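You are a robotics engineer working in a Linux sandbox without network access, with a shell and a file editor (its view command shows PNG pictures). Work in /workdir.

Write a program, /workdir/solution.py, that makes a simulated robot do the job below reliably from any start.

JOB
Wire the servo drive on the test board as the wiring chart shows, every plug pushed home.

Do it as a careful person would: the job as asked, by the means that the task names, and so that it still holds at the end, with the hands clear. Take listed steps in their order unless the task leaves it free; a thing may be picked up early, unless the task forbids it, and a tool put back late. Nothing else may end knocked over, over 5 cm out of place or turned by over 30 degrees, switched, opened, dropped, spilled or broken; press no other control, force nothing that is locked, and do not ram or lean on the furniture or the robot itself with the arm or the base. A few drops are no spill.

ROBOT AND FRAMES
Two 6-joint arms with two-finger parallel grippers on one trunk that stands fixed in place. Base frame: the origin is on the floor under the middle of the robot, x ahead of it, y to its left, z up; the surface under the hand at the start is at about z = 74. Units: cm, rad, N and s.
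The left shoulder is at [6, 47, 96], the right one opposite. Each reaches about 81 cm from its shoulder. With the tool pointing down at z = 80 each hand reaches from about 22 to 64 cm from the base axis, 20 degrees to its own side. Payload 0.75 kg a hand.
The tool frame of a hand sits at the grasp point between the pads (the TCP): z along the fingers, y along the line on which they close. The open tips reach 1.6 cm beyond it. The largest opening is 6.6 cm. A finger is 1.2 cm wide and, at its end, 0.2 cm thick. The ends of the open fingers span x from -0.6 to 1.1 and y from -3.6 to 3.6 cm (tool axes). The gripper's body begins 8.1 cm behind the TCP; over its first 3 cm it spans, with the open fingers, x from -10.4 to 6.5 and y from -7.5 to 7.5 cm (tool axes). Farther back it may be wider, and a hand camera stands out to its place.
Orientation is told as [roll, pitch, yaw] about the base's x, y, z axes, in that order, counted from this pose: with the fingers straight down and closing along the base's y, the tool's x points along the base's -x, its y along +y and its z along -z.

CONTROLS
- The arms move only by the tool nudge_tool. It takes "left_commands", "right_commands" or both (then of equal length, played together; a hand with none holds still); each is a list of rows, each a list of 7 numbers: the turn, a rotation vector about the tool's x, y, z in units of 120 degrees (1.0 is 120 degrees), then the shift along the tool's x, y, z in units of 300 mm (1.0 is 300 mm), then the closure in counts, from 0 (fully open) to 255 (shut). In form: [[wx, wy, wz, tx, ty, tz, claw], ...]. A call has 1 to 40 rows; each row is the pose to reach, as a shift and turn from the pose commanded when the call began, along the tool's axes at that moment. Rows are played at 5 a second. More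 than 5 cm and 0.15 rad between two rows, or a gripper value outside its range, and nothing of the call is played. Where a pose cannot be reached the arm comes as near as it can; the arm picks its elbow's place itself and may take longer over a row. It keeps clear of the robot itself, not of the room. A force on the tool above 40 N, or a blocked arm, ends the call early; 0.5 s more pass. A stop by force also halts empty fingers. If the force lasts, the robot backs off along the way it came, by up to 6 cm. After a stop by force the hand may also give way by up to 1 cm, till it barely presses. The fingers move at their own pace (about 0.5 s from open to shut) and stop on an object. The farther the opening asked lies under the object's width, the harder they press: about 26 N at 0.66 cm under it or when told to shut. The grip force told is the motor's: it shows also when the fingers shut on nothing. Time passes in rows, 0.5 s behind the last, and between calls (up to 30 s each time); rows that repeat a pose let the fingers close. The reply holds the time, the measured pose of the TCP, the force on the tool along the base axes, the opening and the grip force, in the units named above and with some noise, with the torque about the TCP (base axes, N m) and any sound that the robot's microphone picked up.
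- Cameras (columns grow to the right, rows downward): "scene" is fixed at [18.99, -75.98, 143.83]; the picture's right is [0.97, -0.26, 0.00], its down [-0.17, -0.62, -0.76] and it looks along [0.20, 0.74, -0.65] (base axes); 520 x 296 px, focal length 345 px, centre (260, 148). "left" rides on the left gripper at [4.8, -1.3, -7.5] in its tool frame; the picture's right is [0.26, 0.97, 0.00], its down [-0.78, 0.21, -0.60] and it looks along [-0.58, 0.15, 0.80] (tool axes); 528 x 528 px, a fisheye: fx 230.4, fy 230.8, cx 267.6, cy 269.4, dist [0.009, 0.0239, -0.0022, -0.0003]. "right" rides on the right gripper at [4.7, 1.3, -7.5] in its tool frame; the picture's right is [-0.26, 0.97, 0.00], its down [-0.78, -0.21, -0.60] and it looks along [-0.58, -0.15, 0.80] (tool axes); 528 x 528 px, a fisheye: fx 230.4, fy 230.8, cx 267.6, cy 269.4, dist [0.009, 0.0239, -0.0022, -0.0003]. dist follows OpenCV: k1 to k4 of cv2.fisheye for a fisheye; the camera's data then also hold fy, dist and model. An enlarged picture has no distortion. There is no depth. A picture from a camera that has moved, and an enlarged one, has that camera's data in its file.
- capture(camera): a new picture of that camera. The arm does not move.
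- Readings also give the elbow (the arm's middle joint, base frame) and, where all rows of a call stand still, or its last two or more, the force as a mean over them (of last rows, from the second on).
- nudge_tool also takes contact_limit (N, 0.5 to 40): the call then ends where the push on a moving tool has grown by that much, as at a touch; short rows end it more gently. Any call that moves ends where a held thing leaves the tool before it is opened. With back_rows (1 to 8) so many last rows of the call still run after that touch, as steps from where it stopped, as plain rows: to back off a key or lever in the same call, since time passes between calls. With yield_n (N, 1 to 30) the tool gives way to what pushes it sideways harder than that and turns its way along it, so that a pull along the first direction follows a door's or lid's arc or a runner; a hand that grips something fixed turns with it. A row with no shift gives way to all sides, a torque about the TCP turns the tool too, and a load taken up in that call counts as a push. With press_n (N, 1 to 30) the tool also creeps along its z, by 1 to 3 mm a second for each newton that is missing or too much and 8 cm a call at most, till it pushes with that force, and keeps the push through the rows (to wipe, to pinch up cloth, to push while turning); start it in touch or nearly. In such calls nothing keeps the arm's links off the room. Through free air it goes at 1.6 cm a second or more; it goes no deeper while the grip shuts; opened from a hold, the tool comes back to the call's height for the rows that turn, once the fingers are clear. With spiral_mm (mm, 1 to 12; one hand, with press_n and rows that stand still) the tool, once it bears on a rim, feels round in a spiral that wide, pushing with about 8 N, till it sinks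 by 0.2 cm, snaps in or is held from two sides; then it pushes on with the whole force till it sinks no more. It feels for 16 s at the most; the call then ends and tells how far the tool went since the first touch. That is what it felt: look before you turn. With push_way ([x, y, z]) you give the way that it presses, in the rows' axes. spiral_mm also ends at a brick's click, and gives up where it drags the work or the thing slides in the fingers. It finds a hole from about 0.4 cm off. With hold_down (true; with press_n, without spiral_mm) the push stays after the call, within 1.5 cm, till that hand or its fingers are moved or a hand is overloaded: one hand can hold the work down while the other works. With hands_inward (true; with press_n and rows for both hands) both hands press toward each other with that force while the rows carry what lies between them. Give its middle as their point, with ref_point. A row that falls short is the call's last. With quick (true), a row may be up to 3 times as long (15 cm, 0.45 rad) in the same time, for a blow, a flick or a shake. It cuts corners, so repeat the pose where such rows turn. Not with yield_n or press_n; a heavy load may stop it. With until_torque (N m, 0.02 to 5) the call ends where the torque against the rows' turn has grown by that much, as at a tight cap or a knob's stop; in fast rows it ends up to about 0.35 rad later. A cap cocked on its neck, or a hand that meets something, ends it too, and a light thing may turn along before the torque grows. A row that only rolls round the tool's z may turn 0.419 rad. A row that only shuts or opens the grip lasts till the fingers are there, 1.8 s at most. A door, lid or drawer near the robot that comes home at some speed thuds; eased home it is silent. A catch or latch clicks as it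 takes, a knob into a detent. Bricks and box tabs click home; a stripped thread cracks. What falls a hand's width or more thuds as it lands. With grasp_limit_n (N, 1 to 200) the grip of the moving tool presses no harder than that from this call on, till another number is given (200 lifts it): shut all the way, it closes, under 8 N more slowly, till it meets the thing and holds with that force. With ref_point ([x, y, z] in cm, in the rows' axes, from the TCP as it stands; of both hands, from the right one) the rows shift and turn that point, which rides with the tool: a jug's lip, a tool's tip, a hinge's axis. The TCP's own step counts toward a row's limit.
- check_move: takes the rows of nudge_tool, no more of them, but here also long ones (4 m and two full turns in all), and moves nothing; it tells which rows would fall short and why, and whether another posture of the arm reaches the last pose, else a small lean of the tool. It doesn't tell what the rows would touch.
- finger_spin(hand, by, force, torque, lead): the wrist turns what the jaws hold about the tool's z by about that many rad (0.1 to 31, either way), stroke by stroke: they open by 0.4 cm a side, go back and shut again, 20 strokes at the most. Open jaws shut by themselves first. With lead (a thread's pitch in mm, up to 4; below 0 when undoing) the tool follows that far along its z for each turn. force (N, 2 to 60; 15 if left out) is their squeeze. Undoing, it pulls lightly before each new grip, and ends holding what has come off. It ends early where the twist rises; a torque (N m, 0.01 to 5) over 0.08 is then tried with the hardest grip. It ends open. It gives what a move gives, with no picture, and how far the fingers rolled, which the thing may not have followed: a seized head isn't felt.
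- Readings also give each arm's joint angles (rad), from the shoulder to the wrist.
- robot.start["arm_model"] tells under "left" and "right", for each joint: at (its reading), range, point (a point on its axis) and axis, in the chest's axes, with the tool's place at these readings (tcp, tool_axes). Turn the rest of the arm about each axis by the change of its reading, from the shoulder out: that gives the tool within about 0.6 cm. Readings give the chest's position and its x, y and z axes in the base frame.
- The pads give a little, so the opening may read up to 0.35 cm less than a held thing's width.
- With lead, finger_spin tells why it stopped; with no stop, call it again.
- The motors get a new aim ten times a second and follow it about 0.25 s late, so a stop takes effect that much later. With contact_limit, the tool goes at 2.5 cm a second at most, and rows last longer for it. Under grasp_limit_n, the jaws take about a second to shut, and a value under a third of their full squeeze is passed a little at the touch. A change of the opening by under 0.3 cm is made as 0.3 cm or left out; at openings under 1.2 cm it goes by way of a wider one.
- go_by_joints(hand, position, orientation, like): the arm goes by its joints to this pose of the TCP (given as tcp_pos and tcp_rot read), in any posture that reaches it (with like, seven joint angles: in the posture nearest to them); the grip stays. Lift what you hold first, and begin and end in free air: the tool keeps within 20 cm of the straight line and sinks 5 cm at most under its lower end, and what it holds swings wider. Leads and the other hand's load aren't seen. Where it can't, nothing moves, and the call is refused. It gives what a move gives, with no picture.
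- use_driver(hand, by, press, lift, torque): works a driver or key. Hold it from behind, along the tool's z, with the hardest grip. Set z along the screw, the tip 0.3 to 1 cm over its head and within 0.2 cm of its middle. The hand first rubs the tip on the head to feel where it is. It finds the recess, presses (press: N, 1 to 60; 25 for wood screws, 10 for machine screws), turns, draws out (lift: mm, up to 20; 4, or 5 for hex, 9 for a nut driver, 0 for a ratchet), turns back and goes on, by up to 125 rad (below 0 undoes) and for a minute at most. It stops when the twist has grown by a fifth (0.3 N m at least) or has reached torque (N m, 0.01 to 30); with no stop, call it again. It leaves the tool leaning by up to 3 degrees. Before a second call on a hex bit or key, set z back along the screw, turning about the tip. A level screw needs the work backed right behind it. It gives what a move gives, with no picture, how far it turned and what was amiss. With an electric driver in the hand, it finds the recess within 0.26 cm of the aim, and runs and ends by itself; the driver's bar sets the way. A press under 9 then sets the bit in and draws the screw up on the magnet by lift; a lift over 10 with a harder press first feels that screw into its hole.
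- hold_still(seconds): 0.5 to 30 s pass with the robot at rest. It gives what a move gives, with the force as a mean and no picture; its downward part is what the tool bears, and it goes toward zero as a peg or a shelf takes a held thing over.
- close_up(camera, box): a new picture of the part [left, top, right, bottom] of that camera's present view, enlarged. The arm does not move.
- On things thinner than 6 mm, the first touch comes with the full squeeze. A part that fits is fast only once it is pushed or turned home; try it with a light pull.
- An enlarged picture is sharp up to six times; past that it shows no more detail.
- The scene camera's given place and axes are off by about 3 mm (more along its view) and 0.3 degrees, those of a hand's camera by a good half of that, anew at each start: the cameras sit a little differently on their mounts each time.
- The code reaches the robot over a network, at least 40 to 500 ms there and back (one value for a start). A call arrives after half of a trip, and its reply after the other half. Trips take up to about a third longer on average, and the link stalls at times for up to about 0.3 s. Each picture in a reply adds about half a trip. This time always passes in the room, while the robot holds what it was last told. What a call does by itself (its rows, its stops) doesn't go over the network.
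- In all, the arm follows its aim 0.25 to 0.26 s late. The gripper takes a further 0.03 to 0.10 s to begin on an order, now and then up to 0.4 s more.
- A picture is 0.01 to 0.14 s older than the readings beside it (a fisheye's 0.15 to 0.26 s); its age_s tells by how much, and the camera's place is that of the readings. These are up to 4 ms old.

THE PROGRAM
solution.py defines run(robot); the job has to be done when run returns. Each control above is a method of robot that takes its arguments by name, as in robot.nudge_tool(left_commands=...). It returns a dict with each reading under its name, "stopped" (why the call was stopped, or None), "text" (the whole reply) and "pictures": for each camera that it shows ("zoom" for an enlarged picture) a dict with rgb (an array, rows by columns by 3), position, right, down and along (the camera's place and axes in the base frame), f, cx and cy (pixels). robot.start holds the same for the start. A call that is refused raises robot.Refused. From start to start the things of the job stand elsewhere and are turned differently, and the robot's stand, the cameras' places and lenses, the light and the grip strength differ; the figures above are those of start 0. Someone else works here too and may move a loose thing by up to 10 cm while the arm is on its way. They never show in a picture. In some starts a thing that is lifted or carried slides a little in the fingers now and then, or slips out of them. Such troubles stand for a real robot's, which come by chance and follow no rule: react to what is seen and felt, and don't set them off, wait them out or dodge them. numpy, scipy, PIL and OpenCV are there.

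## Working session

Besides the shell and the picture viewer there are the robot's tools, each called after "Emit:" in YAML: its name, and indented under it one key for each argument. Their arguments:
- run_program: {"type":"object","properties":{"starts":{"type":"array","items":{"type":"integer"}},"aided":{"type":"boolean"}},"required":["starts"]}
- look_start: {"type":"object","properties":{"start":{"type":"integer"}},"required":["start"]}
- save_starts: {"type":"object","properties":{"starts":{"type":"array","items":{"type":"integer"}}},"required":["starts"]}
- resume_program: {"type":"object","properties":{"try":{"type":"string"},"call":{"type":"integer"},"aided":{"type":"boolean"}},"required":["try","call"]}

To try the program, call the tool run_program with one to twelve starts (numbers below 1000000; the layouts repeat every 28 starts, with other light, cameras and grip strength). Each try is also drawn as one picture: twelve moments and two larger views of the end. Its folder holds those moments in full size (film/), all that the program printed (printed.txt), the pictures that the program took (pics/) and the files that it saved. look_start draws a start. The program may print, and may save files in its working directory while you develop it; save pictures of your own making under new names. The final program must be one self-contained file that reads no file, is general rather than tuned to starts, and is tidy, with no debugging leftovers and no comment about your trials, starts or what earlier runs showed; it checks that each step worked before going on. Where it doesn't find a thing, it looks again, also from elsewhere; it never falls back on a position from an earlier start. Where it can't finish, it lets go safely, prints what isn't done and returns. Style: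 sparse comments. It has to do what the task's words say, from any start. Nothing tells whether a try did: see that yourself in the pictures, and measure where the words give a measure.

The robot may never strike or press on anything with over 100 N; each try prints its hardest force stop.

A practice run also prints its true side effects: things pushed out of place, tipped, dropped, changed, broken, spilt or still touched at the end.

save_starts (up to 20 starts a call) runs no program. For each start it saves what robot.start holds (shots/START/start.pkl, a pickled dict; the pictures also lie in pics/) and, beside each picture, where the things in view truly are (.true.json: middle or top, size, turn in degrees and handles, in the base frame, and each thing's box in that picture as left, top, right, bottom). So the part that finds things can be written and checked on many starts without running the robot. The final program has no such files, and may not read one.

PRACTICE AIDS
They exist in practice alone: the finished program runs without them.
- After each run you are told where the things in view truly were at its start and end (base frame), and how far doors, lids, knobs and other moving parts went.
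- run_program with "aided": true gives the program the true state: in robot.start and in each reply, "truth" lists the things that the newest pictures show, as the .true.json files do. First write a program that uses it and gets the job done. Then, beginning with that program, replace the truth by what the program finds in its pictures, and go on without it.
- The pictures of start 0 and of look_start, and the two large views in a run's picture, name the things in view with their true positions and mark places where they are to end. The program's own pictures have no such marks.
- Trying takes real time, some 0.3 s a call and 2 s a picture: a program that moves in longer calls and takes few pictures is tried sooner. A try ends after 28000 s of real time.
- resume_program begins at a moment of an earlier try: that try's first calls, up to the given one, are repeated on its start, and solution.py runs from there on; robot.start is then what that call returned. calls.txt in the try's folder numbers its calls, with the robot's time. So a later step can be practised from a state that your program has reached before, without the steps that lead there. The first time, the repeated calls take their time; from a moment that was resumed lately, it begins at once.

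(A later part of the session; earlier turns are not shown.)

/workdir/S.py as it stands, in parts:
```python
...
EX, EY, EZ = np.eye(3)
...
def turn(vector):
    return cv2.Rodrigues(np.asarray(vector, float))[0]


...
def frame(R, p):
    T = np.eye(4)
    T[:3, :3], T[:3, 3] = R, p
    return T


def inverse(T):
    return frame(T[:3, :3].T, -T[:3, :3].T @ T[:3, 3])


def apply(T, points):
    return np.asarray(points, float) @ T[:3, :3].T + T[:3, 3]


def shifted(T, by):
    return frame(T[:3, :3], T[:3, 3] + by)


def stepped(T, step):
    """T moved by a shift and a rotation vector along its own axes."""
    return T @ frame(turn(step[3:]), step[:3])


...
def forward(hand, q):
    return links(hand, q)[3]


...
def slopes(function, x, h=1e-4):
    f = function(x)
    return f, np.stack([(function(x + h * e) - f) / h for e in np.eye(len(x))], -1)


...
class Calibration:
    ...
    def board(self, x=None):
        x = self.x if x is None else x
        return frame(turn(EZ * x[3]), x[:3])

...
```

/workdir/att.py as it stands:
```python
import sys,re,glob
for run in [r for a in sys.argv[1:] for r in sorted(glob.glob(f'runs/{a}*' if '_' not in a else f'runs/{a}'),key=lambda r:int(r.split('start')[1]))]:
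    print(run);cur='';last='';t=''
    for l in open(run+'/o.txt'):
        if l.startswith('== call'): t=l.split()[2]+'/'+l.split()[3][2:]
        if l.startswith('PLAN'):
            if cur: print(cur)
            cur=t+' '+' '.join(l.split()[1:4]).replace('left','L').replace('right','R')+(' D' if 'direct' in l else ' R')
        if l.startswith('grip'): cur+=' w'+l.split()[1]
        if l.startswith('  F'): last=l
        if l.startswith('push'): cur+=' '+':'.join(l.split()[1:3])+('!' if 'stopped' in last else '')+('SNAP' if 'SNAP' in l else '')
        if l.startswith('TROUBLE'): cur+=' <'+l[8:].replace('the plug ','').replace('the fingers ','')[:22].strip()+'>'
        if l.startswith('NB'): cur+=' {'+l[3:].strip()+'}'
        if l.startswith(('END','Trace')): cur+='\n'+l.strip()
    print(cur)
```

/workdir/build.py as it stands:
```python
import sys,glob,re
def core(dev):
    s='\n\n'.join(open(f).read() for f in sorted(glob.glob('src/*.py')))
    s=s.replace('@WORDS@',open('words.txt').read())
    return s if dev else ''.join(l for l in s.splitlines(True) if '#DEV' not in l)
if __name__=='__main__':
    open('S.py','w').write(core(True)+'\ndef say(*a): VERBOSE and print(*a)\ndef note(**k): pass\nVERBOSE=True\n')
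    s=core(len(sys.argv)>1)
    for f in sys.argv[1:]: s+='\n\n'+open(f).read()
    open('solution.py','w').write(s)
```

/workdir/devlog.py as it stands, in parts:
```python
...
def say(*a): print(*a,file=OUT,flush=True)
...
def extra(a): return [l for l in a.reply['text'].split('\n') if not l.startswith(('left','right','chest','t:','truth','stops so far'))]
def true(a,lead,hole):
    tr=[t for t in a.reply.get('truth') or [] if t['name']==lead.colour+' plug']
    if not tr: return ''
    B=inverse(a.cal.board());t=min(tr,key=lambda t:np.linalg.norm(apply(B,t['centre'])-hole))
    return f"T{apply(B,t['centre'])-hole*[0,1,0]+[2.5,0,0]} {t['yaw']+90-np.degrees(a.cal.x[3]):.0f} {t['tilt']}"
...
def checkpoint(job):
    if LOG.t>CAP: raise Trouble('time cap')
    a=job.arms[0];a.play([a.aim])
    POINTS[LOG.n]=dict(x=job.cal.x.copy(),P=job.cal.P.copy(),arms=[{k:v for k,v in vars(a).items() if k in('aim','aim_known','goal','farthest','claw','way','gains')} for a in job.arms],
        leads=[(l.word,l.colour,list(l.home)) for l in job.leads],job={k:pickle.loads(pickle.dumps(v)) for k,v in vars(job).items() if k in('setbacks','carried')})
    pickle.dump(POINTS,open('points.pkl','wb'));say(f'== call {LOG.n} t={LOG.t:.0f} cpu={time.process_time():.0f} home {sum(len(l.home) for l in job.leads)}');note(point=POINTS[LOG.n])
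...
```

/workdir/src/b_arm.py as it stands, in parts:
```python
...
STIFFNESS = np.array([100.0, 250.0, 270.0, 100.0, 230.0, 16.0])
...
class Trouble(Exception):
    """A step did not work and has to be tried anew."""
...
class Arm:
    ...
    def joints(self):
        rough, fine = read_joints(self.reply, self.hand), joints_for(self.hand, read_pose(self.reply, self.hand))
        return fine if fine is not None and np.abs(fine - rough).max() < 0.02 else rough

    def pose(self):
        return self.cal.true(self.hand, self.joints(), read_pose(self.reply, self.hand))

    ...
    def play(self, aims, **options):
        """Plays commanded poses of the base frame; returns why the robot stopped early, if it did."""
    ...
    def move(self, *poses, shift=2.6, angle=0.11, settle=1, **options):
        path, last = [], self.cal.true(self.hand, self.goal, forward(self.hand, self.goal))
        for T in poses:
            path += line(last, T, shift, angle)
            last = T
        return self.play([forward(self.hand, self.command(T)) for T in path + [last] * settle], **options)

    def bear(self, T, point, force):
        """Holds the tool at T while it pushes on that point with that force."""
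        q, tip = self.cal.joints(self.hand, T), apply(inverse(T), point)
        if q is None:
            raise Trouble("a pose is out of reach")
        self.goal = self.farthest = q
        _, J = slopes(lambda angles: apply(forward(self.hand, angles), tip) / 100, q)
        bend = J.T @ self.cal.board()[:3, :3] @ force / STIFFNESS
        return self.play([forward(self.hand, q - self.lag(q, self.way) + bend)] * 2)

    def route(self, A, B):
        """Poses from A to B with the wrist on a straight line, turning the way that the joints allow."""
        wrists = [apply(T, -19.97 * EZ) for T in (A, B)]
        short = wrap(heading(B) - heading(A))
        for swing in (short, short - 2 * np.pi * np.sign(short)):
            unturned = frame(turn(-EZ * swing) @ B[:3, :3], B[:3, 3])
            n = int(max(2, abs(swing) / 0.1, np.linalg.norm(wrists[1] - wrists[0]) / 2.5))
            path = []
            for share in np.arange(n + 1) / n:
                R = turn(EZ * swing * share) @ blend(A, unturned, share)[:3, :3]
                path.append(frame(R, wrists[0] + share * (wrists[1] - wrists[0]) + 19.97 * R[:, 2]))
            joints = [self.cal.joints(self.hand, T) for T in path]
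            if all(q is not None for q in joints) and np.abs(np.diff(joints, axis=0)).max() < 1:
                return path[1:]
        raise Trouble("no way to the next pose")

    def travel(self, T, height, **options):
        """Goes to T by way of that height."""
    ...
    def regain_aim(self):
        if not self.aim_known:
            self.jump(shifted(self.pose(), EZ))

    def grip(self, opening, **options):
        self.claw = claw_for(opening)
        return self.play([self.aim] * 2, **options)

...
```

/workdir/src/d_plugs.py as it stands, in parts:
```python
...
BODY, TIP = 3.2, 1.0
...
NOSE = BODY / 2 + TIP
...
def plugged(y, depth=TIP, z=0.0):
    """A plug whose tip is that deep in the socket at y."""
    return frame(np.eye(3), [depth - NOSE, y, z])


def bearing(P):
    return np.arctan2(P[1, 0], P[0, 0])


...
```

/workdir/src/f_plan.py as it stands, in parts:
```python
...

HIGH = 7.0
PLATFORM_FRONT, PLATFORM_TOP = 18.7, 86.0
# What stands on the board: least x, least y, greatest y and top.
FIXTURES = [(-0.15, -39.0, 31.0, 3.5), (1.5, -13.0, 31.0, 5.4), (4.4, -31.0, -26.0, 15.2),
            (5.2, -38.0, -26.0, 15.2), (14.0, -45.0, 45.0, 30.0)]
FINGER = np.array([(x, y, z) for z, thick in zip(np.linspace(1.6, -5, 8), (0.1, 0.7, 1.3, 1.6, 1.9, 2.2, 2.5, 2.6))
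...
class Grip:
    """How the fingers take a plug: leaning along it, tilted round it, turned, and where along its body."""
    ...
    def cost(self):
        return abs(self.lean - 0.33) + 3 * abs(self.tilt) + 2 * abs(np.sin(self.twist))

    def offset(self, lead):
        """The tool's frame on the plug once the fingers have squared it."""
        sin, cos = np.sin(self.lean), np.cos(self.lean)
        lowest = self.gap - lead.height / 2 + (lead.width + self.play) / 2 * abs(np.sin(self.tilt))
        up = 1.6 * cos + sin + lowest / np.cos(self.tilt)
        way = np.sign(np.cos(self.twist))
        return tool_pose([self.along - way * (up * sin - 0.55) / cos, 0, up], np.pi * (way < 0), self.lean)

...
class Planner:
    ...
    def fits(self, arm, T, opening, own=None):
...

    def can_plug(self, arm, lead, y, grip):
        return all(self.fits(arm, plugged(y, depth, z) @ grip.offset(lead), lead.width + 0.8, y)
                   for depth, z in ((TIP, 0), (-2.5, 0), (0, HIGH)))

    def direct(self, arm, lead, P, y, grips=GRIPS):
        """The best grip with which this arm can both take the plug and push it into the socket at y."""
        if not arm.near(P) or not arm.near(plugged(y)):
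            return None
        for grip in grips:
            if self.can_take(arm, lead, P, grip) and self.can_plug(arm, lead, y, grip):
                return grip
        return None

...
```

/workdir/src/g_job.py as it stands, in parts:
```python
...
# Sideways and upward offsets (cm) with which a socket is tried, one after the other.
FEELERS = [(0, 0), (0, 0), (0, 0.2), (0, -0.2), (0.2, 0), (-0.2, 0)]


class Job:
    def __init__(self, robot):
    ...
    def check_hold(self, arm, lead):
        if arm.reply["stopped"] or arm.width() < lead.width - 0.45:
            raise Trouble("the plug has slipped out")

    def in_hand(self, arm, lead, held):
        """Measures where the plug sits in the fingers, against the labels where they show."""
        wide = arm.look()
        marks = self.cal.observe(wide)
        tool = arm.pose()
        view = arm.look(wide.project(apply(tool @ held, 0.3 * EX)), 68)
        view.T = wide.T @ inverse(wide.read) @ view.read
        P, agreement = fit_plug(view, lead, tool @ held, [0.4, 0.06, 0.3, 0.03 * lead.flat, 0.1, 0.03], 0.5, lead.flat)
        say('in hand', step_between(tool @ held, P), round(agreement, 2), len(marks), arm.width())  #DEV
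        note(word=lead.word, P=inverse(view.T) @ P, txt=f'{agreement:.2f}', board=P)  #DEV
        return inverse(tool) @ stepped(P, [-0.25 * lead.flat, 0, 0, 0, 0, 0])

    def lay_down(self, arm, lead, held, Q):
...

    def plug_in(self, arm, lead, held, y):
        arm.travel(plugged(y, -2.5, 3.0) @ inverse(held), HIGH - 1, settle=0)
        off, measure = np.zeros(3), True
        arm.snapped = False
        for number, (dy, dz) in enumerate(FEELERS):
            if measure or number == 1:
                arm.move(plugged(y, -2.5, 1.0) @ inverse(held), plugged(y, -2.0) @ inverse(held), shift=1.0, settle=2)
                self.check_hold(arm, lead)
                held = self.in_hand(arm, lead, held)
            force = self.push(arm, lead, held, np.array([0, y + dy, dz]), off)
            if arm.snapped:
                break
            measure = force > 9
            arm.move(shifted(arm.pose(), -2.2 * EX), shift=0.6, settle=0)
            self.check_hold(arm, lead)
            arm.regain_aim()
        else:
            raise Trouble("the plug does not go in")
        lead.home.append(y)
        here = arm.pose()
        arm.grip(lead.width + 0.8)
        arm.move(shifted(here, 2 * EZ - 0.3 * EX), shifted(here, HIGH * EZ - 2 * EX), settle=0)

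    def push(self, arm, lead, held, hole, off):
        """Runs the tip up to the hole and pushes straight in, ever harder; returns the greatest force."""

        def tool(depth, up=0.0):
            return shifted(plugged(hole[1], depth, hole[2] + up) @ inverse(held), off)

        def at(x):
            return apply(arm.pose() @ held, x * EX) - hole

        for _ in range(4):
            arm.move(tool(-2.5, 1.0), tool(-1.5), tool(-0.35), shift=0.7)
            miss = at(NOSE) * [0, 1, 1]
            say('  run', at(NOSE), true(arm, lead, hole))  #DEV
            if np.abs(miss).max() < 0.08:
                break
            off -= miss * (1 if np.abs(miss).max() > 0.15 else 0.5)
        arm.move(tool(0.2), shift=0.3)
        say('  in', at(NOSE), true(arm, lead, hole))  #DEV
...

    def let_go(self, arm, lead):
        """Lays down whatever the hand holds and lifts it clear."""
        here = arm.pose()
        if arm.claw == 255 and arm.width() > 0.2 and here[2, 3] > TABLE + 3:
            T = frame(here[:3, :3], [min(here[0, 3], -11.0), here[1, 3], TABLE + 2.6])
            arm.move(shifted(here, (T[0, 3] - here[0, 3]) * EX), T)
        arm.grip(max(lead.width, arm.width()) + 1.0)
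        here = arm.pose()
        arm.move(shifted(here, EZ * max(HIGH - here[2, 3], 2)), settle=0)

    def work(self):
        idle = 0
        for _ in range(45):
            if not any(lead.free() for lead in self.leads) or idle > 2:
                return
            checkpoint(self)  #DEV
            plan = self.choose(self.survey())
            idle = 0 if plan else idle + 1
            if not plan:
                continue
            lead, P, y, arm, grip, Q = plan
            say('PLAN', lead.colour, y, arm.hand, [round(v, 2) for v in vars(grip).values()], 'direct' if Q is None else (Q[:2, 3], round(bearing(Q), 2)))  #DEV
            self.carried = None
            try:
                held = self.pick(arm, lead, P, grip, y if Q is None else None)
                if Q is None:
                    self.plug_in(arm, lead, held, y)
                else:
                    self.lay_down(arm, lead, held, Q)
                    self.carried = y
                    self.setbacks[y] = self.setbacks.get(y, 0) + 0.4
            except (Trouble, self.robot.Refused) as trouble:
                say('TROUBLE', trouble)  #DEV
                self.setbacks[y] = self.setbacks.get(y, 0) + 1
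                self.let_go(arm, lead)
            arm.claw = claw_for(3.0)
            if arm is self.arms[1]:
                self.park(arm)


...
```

```bash
cd /workdir && python3 - <<'E'
s=open('src/b_arm.py').read()
a=s.index("    def bear(");b=s.index("    def route(")
s=s[:a]+'''    def bear(self, T, point, forces, rocking=False):
        """Holds the tool at T while it pushes on that point with one force after the other."""
        q, tip = self.cal.joints(self.hand, T), apply(inverse(T), point)
        if q is None:
            raise Trouble("a pose is out of reach")
        self.goal = self.farthest = q
        _, J = slopes(lambda angles: apply(forward(self.hand, angles), tip) / 100, q)
        lag = (self.lag(q, self.way) + self.lag(q, -self.way)) / 2 if rocking else self.lag(q, self.way)
        bends = np.asarray(forces) @ self.cal.board()[:3, :3].T @ J / STIFFNESS
        return self.play([forward(self.hand, q - lag + bend) for bend in bends])

'''+s[b:]
open('src/b_arm.py','w').write(s)

s=open('src/f_plan.py').read()
s=s.replace("""(4.4, -31.0, -26.0, 15.2),
            (5.2, -38.0, -26.0, 15.2), (14.0""","""(3.3, -38.0, -26.0, 15.2),
            (14.0""")
s=s.replace("return abs(self.lean - 0.33)","return abs(self.lean - LEAN[0])")
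s=s.replace("HIGH = 7.0\n","HIGH = 7.0\nLEAN = [0.6]\n")
s=s.replace('''    def can_plug(self, arm, lead, y, grip):
        return all(self.fits(arm, plugged(y, depth, z) @ grip.offset(lead), lead.width + 0.8, y)
                   for depth, z in ((TIP, 0), (-2.5, 0), (0, HIGH)))
''','''    def roll_for(self, arm, lead, y, offset):
        """How far to roll a round plug so that the wrist stays bent at the socket; None if the hand doesn't fit there."""
        for roll in (0.0,) if lead.flat else (0.0, 0.15 * arm.side, 0.3 * arm.side):
            poses = [plugged(y, depth, z) @ rolled(roll) @ offset for depth, z in ((TIP, 0), (-2.5, 0), (0, HIGH))]
            if all(self.fits(arm, T, lead.width + 0.8, y) and self.cal.joints(arm.hand, T)[4] > 0.25 for T in poses):
                return roll
        return None

    def can_plug(self, arm, lead, y, grip):
        return self.roll_for(arm, lead, y, grip.offset(lead)) is not None
''')
s=s.replace("        for grip in grips:\n            if self.can_take","        for grip in sorted(grips, key=Grip.cost):\n            if self.can_take")
open('src/f_plan.py','w').write(s)
s=open('src/d_plugs.py').read()
s=s.replace("def bearing(P):","def rolled(angle):\n    return frame(turn(EX * angle), np.zeros(3))\n\n\ndef bearing(P):")
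open('src/d_plugs.py','w').write(s)

s=open('src/g_job.py').read()
a=s.index("    def plug_in(");b=s.index("    def let_go(")
s=s[:a]+'''    def plug_in(self, arm, lead, held, y):
        held = held @ rolled(-(self.planner.roll_for(arm, lead, y, inverse(held)) or 0.0))
        arm.travel(plugged(y, -2.5, 3.0) @ inverse(held), HIGH - 1, settle=0)
        off, hole = np.zeros(3), y * EY
        arm.snapped = False
        for number, feeler in enumerate(FEELERS):
            if number < 2:
                arm.move(plugged(y, -2.5, 1.0) @ inverse(held), plugged(y, -2.0) @ inverse(held), shift=1.0, settle=2)
                self.check_hold(arm, lead)
                held = self.in_hand(arm, lead, held)
            if self.enter(arm, lead, held, hole + np.r_[0, feeler], off):
                break
            arm.move(shifted(arm.pose(), -2.2 * EX), shift=0.6, settle=0)
            self.check_hold(arm, lead)
            arm.regain_aim()
        else:
            raise Trouble("the plug does not go in")
        for _ in range(3):
            self.seat(arm, lead, held, y)
            here = arm.pose()
            arm.grip(lead.width + 0.8)
            if arm.snapped:
                lead.home.append(y)
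                break
            say('NB regrip')  #DEV
            arm.regain_aim()
            T = plugged(y, 0.6) @ inverse(held)
            arm.move(shifted(T, EZ - EX), shifted(T, -0.5 * EX), T, shift=0.7)
            arm.grip(0)
            self.check_hold(arm, lead)
        else:
            arm.grip(lead.width + 0.8)
        arm.move(shifted(here, 2 * EZ - 0.3 * EX), shifted(here, HIGH * EZ - 2 * EX), settle=0)

    def enter(self, arm, lead, held, hole, off):
        """Runs the tip up to the hole and pushes lightly; tells whether it has gone in."""

        def tool(depth, up=0.0):
            return shifted(plugged(hole[1], depth, hole[2] + up) @ inverse(held), off)

        def tip():
            return apply(arm.pose() @ held, NOSE * EX) - hole

        for _ in range(4):
            arm.move(tool(-2.5, 1.0), tool(-1.5), tool(-0.35), shift=0.7)
            miss = tip() * [0, 1, 1]
            say('  run', tip(), true(arm, lead, hole))  #DEV
            if np.abs(miss).max() < 0.08:
                break
            off -= miss * (1 if np.abs(miss).max() > 0.15 else 0.5)
        arm.move(tool(0.2), shift=0.3)
        say('  in', tip(), true(arm, lead, hole))  #DEV
        for force, least in ((4, -1), (8, 0.08), (12, 0.15), (15, 0.25)):
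            stopped = arm.bear(tool(0.3), hole, [force * EX] * 2)
            say(f'  E{force}', tip(), np.round(arm.force()), true(arm, lead, hole), extra(arm) or '')  #DEV
            if stopped or not least < tip()[0] < 0.4:
                break
        say('enter', force, round(tip()[0], 2))  #DEV
        return arm.snapped or tip()[0] > 0.25

    def seat(self, arm, lead, held, y):
        """Pushes ever harder and rocks the plug, so that it cannot jam, till it snaps home."""
        grasp = np.array([-2.5, y, 0])
        for force in (15, 19, 23, 26, 29, 32, 32):
            depth = apply(arm.pose() @ held, NOSE * EX)[0]
            if arm.snapped or depth > TIP + 0.5:
                break
            T = plugged(y, min(depth, TIP)) @ inverse(held)
            arm.bear(T, grasp, ROCKING + force * EX, rocking=True)
            say(f'  F{force}', apply(arm.pose() @ held, NOSE * EX) - y * EY, (apply(arm.pose() @ held, -0.5 * EX) - y * EY)[1:], np.round(arm.force()), true(arm, lead, y * EY), extra(arm) or '')  #DEV
            used = force  #DEV
        if arm.aim_known:
            arm.bear(arm.pose(), grasp, np.zeros((2, 3)), rocking=True)
        say('push', locals().get('used', 0), round(depth, 2), 'SNAP' * arm.snapped)  #DEV

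'''+s[b:]
s=s.replace("        return inverse(tool) @ stepped(P, [-0.25 * lead.flat, 0, 0, 0, 0, 0])\n",
"        nose = stepped(P, [NOSE - 0.25 * lead.flat, 0, 0, 0, -0.025, 0])\n        return inverse(tool) @ stepped(nose, [-NOSE, 0, 0, 0, 0, 0])\n")
s=s.replace("(0.2, 0), (-0.2, 0)]\n","(0.2, 0), (-0.2, 0)]\n# Sideways and upward forces (N) that go round while a plug is pushed home.\nROCKING = np.array([(0, 0, 0), *((0, 6 * np.sin(a), 10 * np.cos(a)) for a in np.arange(9) * np.pi / 4), (0, 0, 0)])\n")
s=s.replace("            checkpoint(self)  #DEV\n","            checkpoint(self)  #DEV\n            LEAN[0] = (0.33, 0.6)[_ % 2]  #DEV\n")
open('src/g_job.py','w').write(s)
s=open('att.py').read()
s=s.replace("        if l.startswith('push')","        if l.startswith('enter'): cur+=' e'+':'.join(l.split()[1:3])\n        if l.startswith('  F') and 'stopped' in l: cur+=' !'\n        if l.startswith('push')").replace("+('!' if 'stopped' in last else '')","").replace("+(' D' if 'direct' in l else ' R')","+' '+l.split()[4].strip('[,')+('' if 'direct' in l else ' RELAY')")
open('att.py','w').write(s)
E
sed -i 's/^CAP=900/CAP=750/' devlog.py; python3 build.py devlog.py && python3 -c "import solution"
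```

```text
(no output)
```

Emit:
run_program:
  starts: [0,2,3,4,5,8,16]
  aided: true

```text
start 0: the program ran to its end; ended at 868 s after 445 calls; force stops 53, the hardest at 51 N; side effects: none; picture: runs/019_start0/film.png
truly, at the start (base frame, cm): black lead middle [46.7, -7.6, 74.3]; black plug middle [45.5, 11.6, 74.7], turned 3.0 degrees; black plug middle [47.8, -26.9, 74.7], turned -177.0 degrees; yellow lead middle [39.9, -17.6, 74.3]; yellow plug middle [39.5, 1.7, 74.7], turned 1.0 degrees; yellow plug middle [40.0, -36.9, 74.7], turned -179.0 degrees; blue lead middle [35.7, -4.4, 74.4]; blue plug middle [35.0, 14.7, 74.8], turned 7.0 degrees; blue plug middle [31.0, -22.8, 74.8], turned 156.0 degrees; green lead middle [33.9, -15.6, 74.4]; green plug middle [35.5, 3.9, 74.8], turned -5.0 degrees; green plug middle [32.0, -35.1, 74.8], turned 175.0 degrees; red lead middle [30.6, 0.2, 74.3]; red plug middle [32.4, 26.3, 74.8], turned -4.0 degrees; red plug middle [28.5, -25.9, 74.8], turned 177.0 degrees; wiring chart middle [75.0, -1.7, 87.3], turned -89.0 degrees
truly, at the end (base frame, cm): black lead middle [40.7, 7.7, 75.1]; black plug middle [49.3, 19.8, 74.7], turned -58.0 degrees; black plug middle [50.0, 2.7, 78.0], turned -88.0 degrees; yellow lead middle [45.9, 0.8, 77.5]; yellow plug middle [50.8, 14.4, 78.2], turned -87.0 degrees; yellow plug middle [50.7, -1.9, 78.1], turned -87.0 degrees; blue lead middle [46.3, -14.5, 77.2]; blue plug middle [50.4, -15.5, 78.4], turned 87.0 degrees; blue plug middle [50.6, -25.4, 78.2], turned 88.0 degrees; green lead middle [40.6, -22.4, 76.9]; green plug middle [45.9, -6.6, 75.5], turned -27.0 degrees; green plug middle [50.7, -33.5, 78.2], turned -90.0 degrees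; red lead middle [30.6, 0.2, 74.3]; red plug middle [32.5, 26.3, 74.8], turned -4.0 degrees; red plug middle [28.6, -25.9, 74.8], turned 177.0 degrees
Stopped: time cap
Not done: the black lead is not home in a POWER socket.
Not done: the black lead is not home in a POWER socket.
Not done: the red lead is not home in a LAMP socket.
Not done: the red lead is not home in a LAMP socket.
Not done: the green lead is not home in a KEYS socket.
Not done: the blue lead is not home in a PEDAL socket.
Not done: the blue lead is not home in a PEDAL socket.

start 2: the program ran to its end; ended at 803 s after 457 calls; force stops 36, the hardest at 53 N; side effects: none; picture: runs/019_start2/film.png
truly, at the start (base frame, cm): black lead middle [34.9, -0.9, 74.3]; black plug middle [36.9, 18.3, 74.7], turned -6.0 degrees; black plug middle [32.7, -20.1, 74.7], turned 174.0 degrees; yellow lead middle [34.9, -10.1, 74.4]; yellow plug middle [35.0, 9.2, 74.7], turned -2.0 degrees; yellow plug middle [34.8, -29.4, 74.7], turned 180.0 degrees; blue lead middle [33.1, 12.3, 74.4]; blue plug middle [33.1, 31.6, 74.8], turned 0.0 degrees; blue plug middle [32.9, -7.1, 74.8], turned 180.0 degrees; green lead middle [28.2, -9.6, 74.4]; green plug middle [30.7, 9.8, 74.8], turned -8.0 degrees; green plug middle [25.4, -29.0, 74.8], turned 172.0 degrees; red lead middle [26.0, 4.0, 74.3]; red plug middle [27.1, 30.1, 74.8], turned -3.0 degrees; red plug middle [24.5, -22.1, 74.8], turned 177.0 degrees; wiring chart middle [69.4, -3.9, 87.3], turned -89.0 degrees
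truly, at the end (base frame, cm): black lead middle [36.2, 14.6, 76.7]; black plug middle [45.6, 24.4, 78.2], turned -87.0 degrees; black plug middle [45.7, 7.8, 78.3], turned -88.0 degrees; yellow lead middle [38.2, 8.8, 75.8]; yellow plug middle [46.0, 5.2, 74.8], turned 175.0 degrees; yellow plug middle [45.7, 3.1, 78.1], turned -88.0 degrees; blue lead middle [38.1, -7.2, 76.6]; blue plug middle [33.5, 8.8, 75.2], turned 62.0 degrees; blue plug middle [45.2, -20.3, 78.4], turned -94.0 degrees; green lead middle [35.0, -18.4, 75.7]; green plug middle [42.3, -4.9, 74.9], turned -64.0 degrees; green plug middle [45.4, -28.4, 78.4], turned -92.0 degrees; red lead middle [29.5, -8.5, 75.0]; red plug middle [45.6, -1.4, 78.1], turned -89.0 degrees
Stopped: time cap
Not done: the black lead is not home in a POWER socket.
Not done: the yellow lead is not home in a SENSOR socket.
Not done: the red lead is not home in a LAMP socket.
Not done: the red lead is not home in a LAMP socket.
Not done: the green lead is not home in a KEYS socket.
Not done: the green lead is not home in a KEYS socket.
Not done: the blue lead is not home in a PEDAL socket.
Not done: the blue lead is not home in a PEDAL socket.

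start 3: the program ran to its end; ended at 767 s after 449 calls; force stops 15, the hardest at 57 N; side effects: none; picture: runs/019_start3/film.png
truly, at the start (base frame, cm): black lead middle [40.3, 9.7, 74.3]; black plug middle [38.7, 28.9, 74.7], turned 4.0 degrees; black plug middle [41.7, -9.6, 74.7], turned -175.0 degrees; yellow lead middle [32.9, -6.3, 74.3]; yellow plug middle [29.7, 12.8, 74.7], turned 9.0 degrees; yellow plug middle [36.0, -25.3, 74.7], turned -171.0 degrees; blue lead middle [39.9, -6.3, 74.4]; blue plug middle [37.7, 12.9, 74.8], turned 6.0 degrees; blue plug middle [41.8, -25.6, 74.8], turned -174.0 degrees; green lead middle [31.0, -13.6, 74.4]; green plug middle [28.7, 5.8, 74.8], turned 6.0 degrees; green plug middle [33.1, -33.1, 74.8], turned -174.0 degrees; red lead middle [26.8, 2.2, 74.3]; red plug middle [28.6, 28.2, 74.8], turned -4.0 degrees; red plug middle [24.8, -23.9, 74.8], turned 176.0 degrees; wiring chart middle [68.7, -4.0, 87.3], turned -88.0 degrees
truly, at the end (base frame, cm): black lead middle [38.9, 11.9, 77.7]; black plug middle [45.7, 24.4, 78.2], turned -88.0 degrees; black plug middle [45.7, 7.7, 78.2], turned -87.0 degrees; yellow lead middle [39.4, 6.4, 77.8]; yellow plug middle [45.7, 19.4, 78.2], turned -87.0 degrees; yellow plug middle [45.8, 3.2, 78.2], turned -89.0 degrees; blue lead middle [38.5, -10.4, 75.9]; blue plug middle [43.9, -9.4, 75.4], turned -35.0 degrees; blue plug middle [45.4, -20.6, 78.4], turned -90.0 degrees; green lead middle [36.9, -17.3, 76.6]; green plug middle [45.8, -6.0, 78.2], turned -89.0 degrees; green plug middle [45.8, -28.5, 78.2], turned -91.0 degrees; red lead middle [35.5, -19.0, 75.6]; red plug middle [45.8, -1.4, 78.1], turned -91.0 degrees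; red plug middle [45.4, -37.0, 78.0], turned -85.0 degrees
Stopped: time cap
Not done: the red lead is not home in a LAMP socket.
Not done: the blue lead is not home in a PEDAL socket.
Not done: the blue lead is not home in a PEDAL socket.

start 4: the program ran to its end; ended at 783 s after 418 calls; force stops 36, the hardest at 40 N; side effects: none; picture: runs/019_start4/film.png
truly, at the start (base frame, cm): black lead middle [44.3, 8.4, 74.4]; black plug middle [43.4, 27.7, 74.7], turned 4.0 degrees; black plug middle [43.0, -10.8, 74.8], turned 170.0 degrees; yellow lead middle [45.1, -10.2, 74.3]; yellow plug middle [41.3, 8.7, 74.7], turned 16.0 degrees; yellow plug middle [47.4, -29.4, 74.7], turned -173.0 degrees; blue lead middle [43.2, 16.0, 74.5]; blue plug middle [38.8, 34.8, 74.8], turned 10.0 degrees; blue plug middle [47.3, -2.9, 74.8], turned -174.0 degrees; green lead middle [35.1, -0.4, 74.4]; green plug middle [34.6, 19.1, 74.8], turned -1.0 degrees; green plug middle [36.6, -20.0, 74.8], turned -176.0 degrees; red lead middle [32.2, 12.3, 74.3]; red plug middle [32.3, 38.5, 74.8], turned 0.0 degrees; red plug middle [31.8, -13.8, 74.8], turned 179.0 degrees
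truly, at the end (base frame, cm): black lead middle [40.9, 25.9, 76.2]; black plug middle [50.3, 34.6, 78.3], turned -92.0 degrees; black plug middle [50.4, 17.8, 78.3], turned -91.0 degrees; yellow lead middle [41.2, 16.0, 76.1]; yellow plug middle [50.4, 29.3, 78.3], turned -85.0 degrees; yellow plug middle [40.9, -2.5, 74.7], turned -177.0 degrees; blue lead middle [42.9, -1.8, 77.4]; blue plug middle [50.8, -0.5, 78.2], turned -93.0 degrees; blue plug middle [50.8, -10.5, 78.3], turned 87.0 degrees; green lead middle [41.9, -7.3, 76.6]; green plug middle [50.7, 4.0, 78.3], turned -91.0 degrees; green plug middle [50.8, -18.5, 78.2], turned -90.0 degrees; red lead middle [37.4, -8.5, 75.2]; red plug middle [32.9, 16.8, 74.8], turned 2.0 degrees; red plug middle [50.7, -27.0, 78.3], turned -91.0 degrees; wiring chart middle [74.4, 5.8, 87.3], turned -91.0 degrees
Stopped: time cap
Not done: the black lead is not home in a POWER socket.
Not done: the black lead is not home in a POWER socket.
Not done: the yellow lead is not home in a SENSOR socket.
Not done: the yellow lead is not home in a SENSOR socket.
Not done: the red lead is not home in a LAMP socket.
Not done: the green lead is not home in a KEYS socket.

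start 5: the program ran to its end; ended at 831 s after 475 calls; force stops 42, the hardest at 40 N; side effects: none; picture: runs/019_start5/film.png
truly, at the start (base frame, cm): black lead middle [47.4, 7.5, 74.3]; black plug middle [48.7, 26.8, 74.7], turned -4.0 degrees; black plug middle [45.5, -11.7, 74.7], turned 174.0 degrees; yellow lead middle [48.0, -5.9, 74.3]; yellow plug middle [50.7, 13.2, 74.7], turned -14.0 degrees; yellow plug middle [46.9, -25.2, 74.7], turned 178.0 degrees; blue lead middle [37.9, 14.1, 74.4]; blue plug middle [37.7, 33.4, 74.8], turned 0.0 degrees; blue plug middle [40.7, -4.9, 74.8], turned -163.0 degrees; green lead middle [29.4, -5.3, 74.4]; green plug middle [27.9, 14.2, 74.8], turned 4.0 degrees; green plug middle [30.7, -24.8, 74.8], turned -176.0 degrees; red lead middle [35.3, 5.2, 74.3]; red plug middle [33.1, 31.3, 74.8], turned 5.0 degrees; red plug middle [37.3, -20.9, 74.8], turned -175.0 degrees
truly, at the end (base frame, cm): black lead middle [41.1, 21.5, 76.1]; black plug middle [50.5, 29.6, 78.2], turned -91.0 degrees; black plug middle [50.7, 12.8, 78.3], turned -89.0 degrees; yellow lead middle [40.3, 16.0, 75.8]; yellow plug middle [44.6, 6.0, 74.7], turned -51.0 degrees; yellow plug middle [41.0, 24.9, 75.2], turned -93.0 degrees; blue lead middle [41.6, -0.8, 75.9]; blue plug middle [36.0, 17.3, 74.8], turned 26.0 degrees; blue plug middle [50.3, -15.2, 78.3], turned -97.0 degrees; green lead middle [41.7, -12.4, 76.4]; green plug middle [50.5, -1.0, 78.1], turned -89.0 degrees; green plug middle [50.7, -23.5, 78.3], turned -90.0 degrees; red lead middle [34.8, 5.2, 74.3]; red plug middle [33.2, 31.3, 74.8], turned 3.0 degrees; red plug middle [37.4, -20.8, 74.8], turned -173.0 degrees
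Stopped: time cap
Not done: the black lead is not home in a POWER socket.
Not done: the yellow lead is not home in a SENSOR socket.
Not done: the yellow lead is not home in a SENSOR socket.
Not done: the red lead is not home in a LAMP socket.
Not done: the red lead is not home in a LAMP socket.
Not done: the green lead is not home in a KEYS socket.
Not done: the blue lead is not home in a PEDAL socket.
Not done: the blue lead is not home in a PEDAL socket.

start 8: the program ran to its end; ended at 779 s after 371 calls; force stops 7, the hardest at 58 N; side effects: none; picture: runs/019_start8/film.png
truly, at the start (base frame, cm): black lead middle [40.7, 7.0, 74.3]; black plug middle [41.8, 26.3, 74.7], turned -3.0 degrees; black plug middle [39.5, -12.3, 74.7], turned 177.0 degrees; yellow lead middle [32.9, 2.0, 74.3]; yellow plug middle [30.5, 21.2, 74.7], turned 7.0 degrees; yellow plug middle [35.3, -17.1, 74.7], turned -172.0 degrees; blue lead middle [36.3, 13.2, 74.4]; blue plug middle [37.2, 32.6, 74.8], turned -3.0 degrees; blue plug middle [35.3, -6.1, 74.8], turned 179.0 degrees; green lead middle [31.3, -7.5, 74.4]; green plug middle [30.1, 12.0, 74.8], turned 3.0 degrees; green plug middle [32.3, -27.1, 74.8], turned -177.0 degrees; red lead middle [26.4, 9.7, 74.3]; red plug middle [27.0, 35.9, 74.8], turned -2.0 degrees; red plug middle [25.6, -16.4, 74.8], turned 179.0 degrees
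truly, at the end (base frame, cm): black lead middle [35.0, 17.2, 74.3]; black plug middle [43.0, 31.8, 74.8], turned -70.0 degrees; black plug middle [38.6, -0.7, 74.7], turned -159.0 degrees; yellow lead middle [38.8, 11.8, 77.4]; yellow plug middle [45.7, 24.4, 78.3], turned -88.0 degrees; yellow plug middle [45.7, 8.1, 78.2], turned -87.0 degrees; blue lead middle [38.7, -5.1, 76.9]; blue plug middle [45.8, -5.5, 78.3], turned -91.0 degrees; blue plug middle [45.8, -15.5, 78.1], turned -90.0 degrees; green lead middle [32.8, -12.1, 76.2]; green plug middle [27.6, 6.1, 74.8], turned -170.0 degrees; green plug middle [45.4, -23.5, 78.5], turned 91.0 degrees; red lead middle [31.4, -14.0, 74.9]; red plug middle [26.1, 11.2, 74.8], turned 4.0 degrees; red plug middle [45.4, -32.0, 77.9], turned -88.0 degrees
Stopped: time cap
Not done: the black lead is not home in a POWER socket.
Not done: the black lead is not home in a POWER socket.
Not done: the red lead is not home in a LAMP socket.
Not done: the red lead is not home in a LAMP socket.
Not done: the green lead is not home in a KEYS socket.
Not done: the green lead is not home in a KEYS socket.

start 16: the program ran to its end; ended at 808 s after 442 calls; force stops 38, the hardest at 40 N; side effects: none; picture: runs/019_start16/film.png
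truly, at the start (base frame, cm): black lead middle [40.9, 9.8, 74.3]; black plug middle [40.0, 29.1, 74.7], turned 2.0 degrees; black plug middle [41.7, -9.5, 74.7], turned -178.0 degrees; yellow lead middle [38.6, -8.1, 74.3]; yellow plug middle [39.1, 11.2, 74.7], turned -2.0 degrees; yellow plug middle [38.0, -27.4, 74.7], turned 178.0 degrees; blue lead middle [35.5, 8.7, 74.4]; blue plug middle [35.5, 28.1, 74.8], turned 0.0 degrees; blue plug middle [35.3, -10.6, 74.8], turned 180.0 degrees; green lead middle [28.2, -10.8, 74.4]; green plug middle [27.6, 8.8, 74.8], turned 1.0 degrees; green plug middle [28.5, -30.4, 74.8], turned -179.0 degrees; red lead middle [24.3, 5.7, 74.3]; red plug middle [24.7, 31.8, 74.8], turned -1.0 degrees; red plug middle [23.7, -20.5, 74.8], turned 179.0 degrees; wiring chart middle [68.9, -5.4, 87.3], turned -90.0 degrees
truly, at the end (base frame, cm): black lead middle [38.5, 11.4, 78.3]; black plug middle [45.3, 24.2, 78.3], turned -83.0 degrees; black plug middle [45.7, 7.7, 78.1], turned -87.0 degrees; yellow lead middle [37.6, 7.3, 77.5]; yellow plug middle [45.6, 19.4, 78.2], turned -86.0 degrees; yellow plug middle [45.5, 3.1, 78.3], turned -87.0 degrees; blue lead middle [35.4, -10.8, 76.4]; blue plug middle [42.3, 2.0, 75.4], turned -138.0 degrees; blue plug middle [45.8, -20.5, 78.3], turned -77.0 degrees; green lead middle [37.0, -17.0, 76.4]; green plug middle [45.8, -6.0, 78.1], turned -90.0 degrees; green plug middle [45.8, -28.5, 78.2], turned -91.0 degrees; red lead middle [31.9, -18.8, 75.2]; red plug middle [26.5, 6.4, 74.8], turned 5.0 degrees; red plug middle [45.8, -37.0, 78.3], turned -90.0 degrees; wiring chart middle [68.9, -5.4, 87.3], turned -90.0 degrees
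Stopped: time cap
Not done: the black lead is not home in a POWER socket.
Not done: the yellow lead is not home in a SENSOR socket.
Not done: the yellow lead is not home in a SENSOR socket.
Not done: the red lead is not home in a LAMP socket.
Not done: the blue lead is not home in a PEDAL socket.
```

```bash
cd /workdir && python3 att.py 019
```

```text
runs/019_start0
27/57 black 9.2 R 0.6 w2.13 e8:0.49 ! ! ! ! ! ! 32:0.77 {regrip} ! ! ! ! ! ! 32:0.74 {regrip} ! ! ! ! ! ! 32:0.65 {regrip}
89/170 green -27.09 R 0.6 w1.48 e4:0.42 ! ! 32:1.1 {regrip} 15:0.84SNAP
130/252 green -4.6 R 0.3 w1.6 e8:-0.03 e8:-0.06 e8:-0.17 e8:-0.21 e8:-0.21 e8:-0.17 <does not go in>
191/365 yellow 4.6 R 0.6 w1.48 e8:0.41 ! ! ! ! ! 32:0.86 {regrip} 15:0.67SNAP
233/449 black 25.87 L 0.3 w1.41 <did not close on alone>
249/480 yellow 20.87 L 0.47 w1.48 e15:0.39 ! ! ! 32:0.73 {regrip} ! ! 32:0.84 {regrip} 15:0.76SNAP
300/581 blue -9.2 R 0.6 w1.48 e15:0.54 ! ! ! ! 32:0.8 {regrip} ! ! ! 32:0.78 {regrip} ! ! ! 32:0.85 {regrip}
365/710 blue -9.2 R 0.6 <stopped in row 13 (rig>
381/739 blue -19.12 R 0.0 w1.44 e12:0.49 ! ! ! ! 32:1.01 {regrip} ! ! ! ! ! 32:0.92 {regrip} ! ! ! ! 32:0.83 {regrip}
END t=867 calls 445
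runs/019_start2
27/51 black 25.87 L 0.3 w2.09 e15:0.37 ! ! 32:1.93 {regrip} ! 32:1.59 {regrip} ! ! 32:1.94 {regrip}
83/153 yellow 4.6 R 0.6 w1.49 e8:0.42 ! ! ! ! ! 32:0.75 {regrip} ! ! 26:0.79SNAP
129/235 yellow 20.87 L 0.3 w1.32 e15:0.22 e15:0.17 e15:0.2 e15:0.25 ! ! 32:1.13 {regrip} <has slipped out>
193/335 green -27.09 R 0.6 w1.46 e8:0.52 23:1.53 {regrip} 23:1.72 {regrip} 23:1.69 {regrip}
242/424 blue -19.12 R 0.0 w1.46 e12:0.45 ! ! ! ! ! 32:0.63 {regrip} ! ! ! ! 32:0.51 {regrip} ! ! ! ! 32:0.53 {regrip}
304/536 black 9.2 L 0.6 w2.1 e12:0.53 ! ! ! 32:0.73 {regrip} ! ! 32:1.05SNAP
350/623 red 0.0 L 0.3 w1.45 e12:0.55 ! 23:1.5 {regrip} ! ! ! ! 29:1.86 {regrip} ! ! 26:2.06 {regrip}
403/713 green -4.6 R 0.6 w1.58 e8:0.08 e15:0.23 e15:0.34 23:2.93 {regrip} <has slipped out>
END t=803 calls 457
runs/019_start3
27/49 yellow 4.6 R 0.47 w1.48 e12:0.47 ! ! ! ! ! 32:0.71 {regrip} ! ! ! ! ! 32:0.86 {regrip} 15:0.77SNAP
79/139 black 25.87 L 0.6 w2.11 e12:0.56 15:0.72SNAP
109/188 blue -19.12 R 0.3 w1.48 e12:0.55 29:2.1 {regrip} 29:2.03 {regrip} 29:2.06 {regrip}
163/291 green -27.09 R 0.6 w1.48 e8:0.42 23:1.09SNAP
194/344 yellow 20.87 L 0.3 w1.55 e12:0.45 23:0.94SNAP
223/393 black 9.2 L 0.6 w2.07 e8:0.42 26:0.98SNAP
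254/447 blue -9.2 R 0.47 w1.48 e4:0.81 ! ! ! ! ! 32:1.09 {regrip} <has slipped out>
291/507 green -4.6 R 0.6 w1.44 e8:0.5 ! ! 32:1.47 {regrip} 19:1.09SNAP
334/587 red 0.0 L 0.3 w1.44 e12:0.63 ! 23:2.19SNAP
364/636 red -35.53 R 0.47 w1.44 e8:0.54 ! 23:2.84 {regrip} ! 15:1.8 {regrip} <has slipped out>
404/695 red -35.53 R 0.6 <is not where it was se>
420/718 blue -19.12 R 0.0 <is out of reach>
435/746 red -35.53 R 0.6 <is not where it was se>
END t=767 calls 449
runs/019_start4
27/54 black 25.87 L 0.3 w2.09 e15:0.42 ! ! ! ! 32:0.87 {regrip} ! ! ! 32:1.13 {regrip} ! ! ! ! 32:0.99 {regrip}
87/162 green -27.09 R 0.6 w1.44 e12:0.67 32:1.44SNAP
124/235 green -4.6 L 0.3 w1.48 e12:0.53 ! ! 26:2.05 {regrip} ! 26:1.57 {regrip} ! ! 29:1.79 {regrip}
176/333 blue -9.2 L 0.6 w1.44 e12:0.51 ! ! ! ! 32:2.37SNAP
209/393 blue -19.12 R 0.3 w1.44 e8:0.44 ! 29:1.55 {regrip} 15:1.08SNAP
251/472 yellow 20.87 L 0.38 w1.48 e15:0.27 ! ! ! 32:0.85 {regrip} ! ! 32:1.09 {regrip} ! ! 32:0.93 {regrip}
312/586 black 9.2 L 0.3 w2.09 e15:0.43 ! ! ! ! 32:0.85 {regrip} ! ! ! 32:0.75 {regrip} ! ! ! ! 32:0.83 {regrip}
373/696 red -35.53 R 0.6 w1.44 e4:0.4 26:1.9 {regrip} 29:2.2 {regrip} 15:0.93SNAP
END t=782 calls 418
runs/019_start5
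27/52 black 25.87 L 0.3 w2.3 e8:0.06 e15:0.35 ! ! ! ! 32:0.52 {regrip} ! ! ! 32:0.91 {regrip} ! ! ! ! 32:0.78 {regrip}
95/168 black 9.2 L 0.6 w2.1 e15:0.47 ! ! 32:0.66 {regrip} ! ! 32:0.83 {regrip} 15:0.74SNAP
147/262 blue -19.12 R 0.3 w1.48 e15:0.56 ! ! ! ! 32:0.76 {regrip} ! ! 32:1.09 {regrip} ! ! ! 32:1.14 {regrip}
212/381 blue -19.12 R 0.6 <is not where it was se>
228/407 yellow 4.6 R 0.15 RELAY w1.5
248/445 yellow 4.6 L 0.0 w1.3 e8:-0.04 e8:-0.01 e8:-0.0 e8:0.03 e8:0.01 e8:0.0 <does not go in>
306/543 yellow 20.87 L 0.3 w1.3 e12:0.09 e8:0.03 e8:0.04 e8:-0.01 e8:0.04 e8:0.01 <does not go in>
364/633 green -27.09 R 0.6 w1.48 e12:0.54 ! ! ! ! 32:0.91 {regrip} ! ! 32:1.02 {regrip} 26:0.9SNAP
418/731 green -4.6 R 0.38 w1.45 e12:0.43 ! ! ! 26:2.06 {regrip} ! ! ! ! ! ! 32:1.2 {regrip} ! ! ! ! ! 32:2.06 {regrip}
END t=831 calls 475
runs/019_start8
27/61 black 9.2 L 0.6 <is out of reach>
40/90 yellow 4.6 L 0.72 w1.5 e12:0.45 19:0.88SNAP
68/148 blue -9.2 L 0.72 w1.46 e8:0.44 ! ! ! 26:1.41SNAP
99/213 black 25.87 L 0.6 w2.11 e15:0.36 ! 32:2.88 {regrip} <has slipped out>
137/288 blue -19.12 R 0.3 w1.46 e8:0.42 ! 32:2.11 {regrip} 15:1.32SNAP
176/367 yellow 20.87 L 0.6 w1.5 e4:0.43 ! 29:2.05 {regrip} 19:1.64SNAP
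213/445 green -27.09 R 0.3 w1.46 e12:0.43 32:1.58 {regrip} 32:1.61 {regrip} 32:1.83 {regrip}
271/573 black 25.87 L 0.6 w2.07 e8:0.41 ! 32:2.67 {regrip} <has slipped out>
307/646 red -35.53 R 0.47 w1.46 e15:0.22 e12:0.43 29:1.73 {regrip} 26:1.68 {regrip} ! 26:2.23 {regrip}
END t=778 calls 371
runs/019_start16
27/51 yellow 20.87 L 0.3 w1.5 e15:0.4 ! ! ! ! 32:0.64 {regrip} ! ! ! ! 32:0.86 {regrip} ! ! ! ! 32:0.81 {regrip}
89/166 black 9.2 L 0.6 w2.1 e12:0.51 ! ! 32:0.65 {regrip} ! ! ! 32:0.89 {regrip} 15:0.65SNAP
140/257 black 25.87 L 0.3 w2.06 e12:0.4 ! ! ! 32:0.75 {regrip} ! ! ! ! 32:0.94 {regrip} ! ! ! ! 32:0.88 {regrip}
199/362 green -27.09 R 0.6 w1.47 e4:0.43 26:1.31SNAP
230/416 green -4.6 R 0.3 w1.47 e12:0.51 ! ! ! 32:0.88 {regrip} ! ! ! ! 32:1.39SNAP
278/506 yellow 4.6 L 0.6 w1.5 e12:0.41 ! ! ! ! 32:0.61 {regrip} ! ! ! 32:0.62 {regrip} ! ! ! 32:0.55 {regrip}
339/616 blue -19.12 R 0.3 w1.47 e8:0.51 29:1.52 {regrip} 29:1.6 {regrip} 26:1.0SNAP
390/713 blue -9.2 R 0.6 w1.5 <stopped in row 15 (rig>
410/750 red -35.53 R 0.72 w1.47 e12:0.5 26:1.12SNAP
END t=807 calls 442
```

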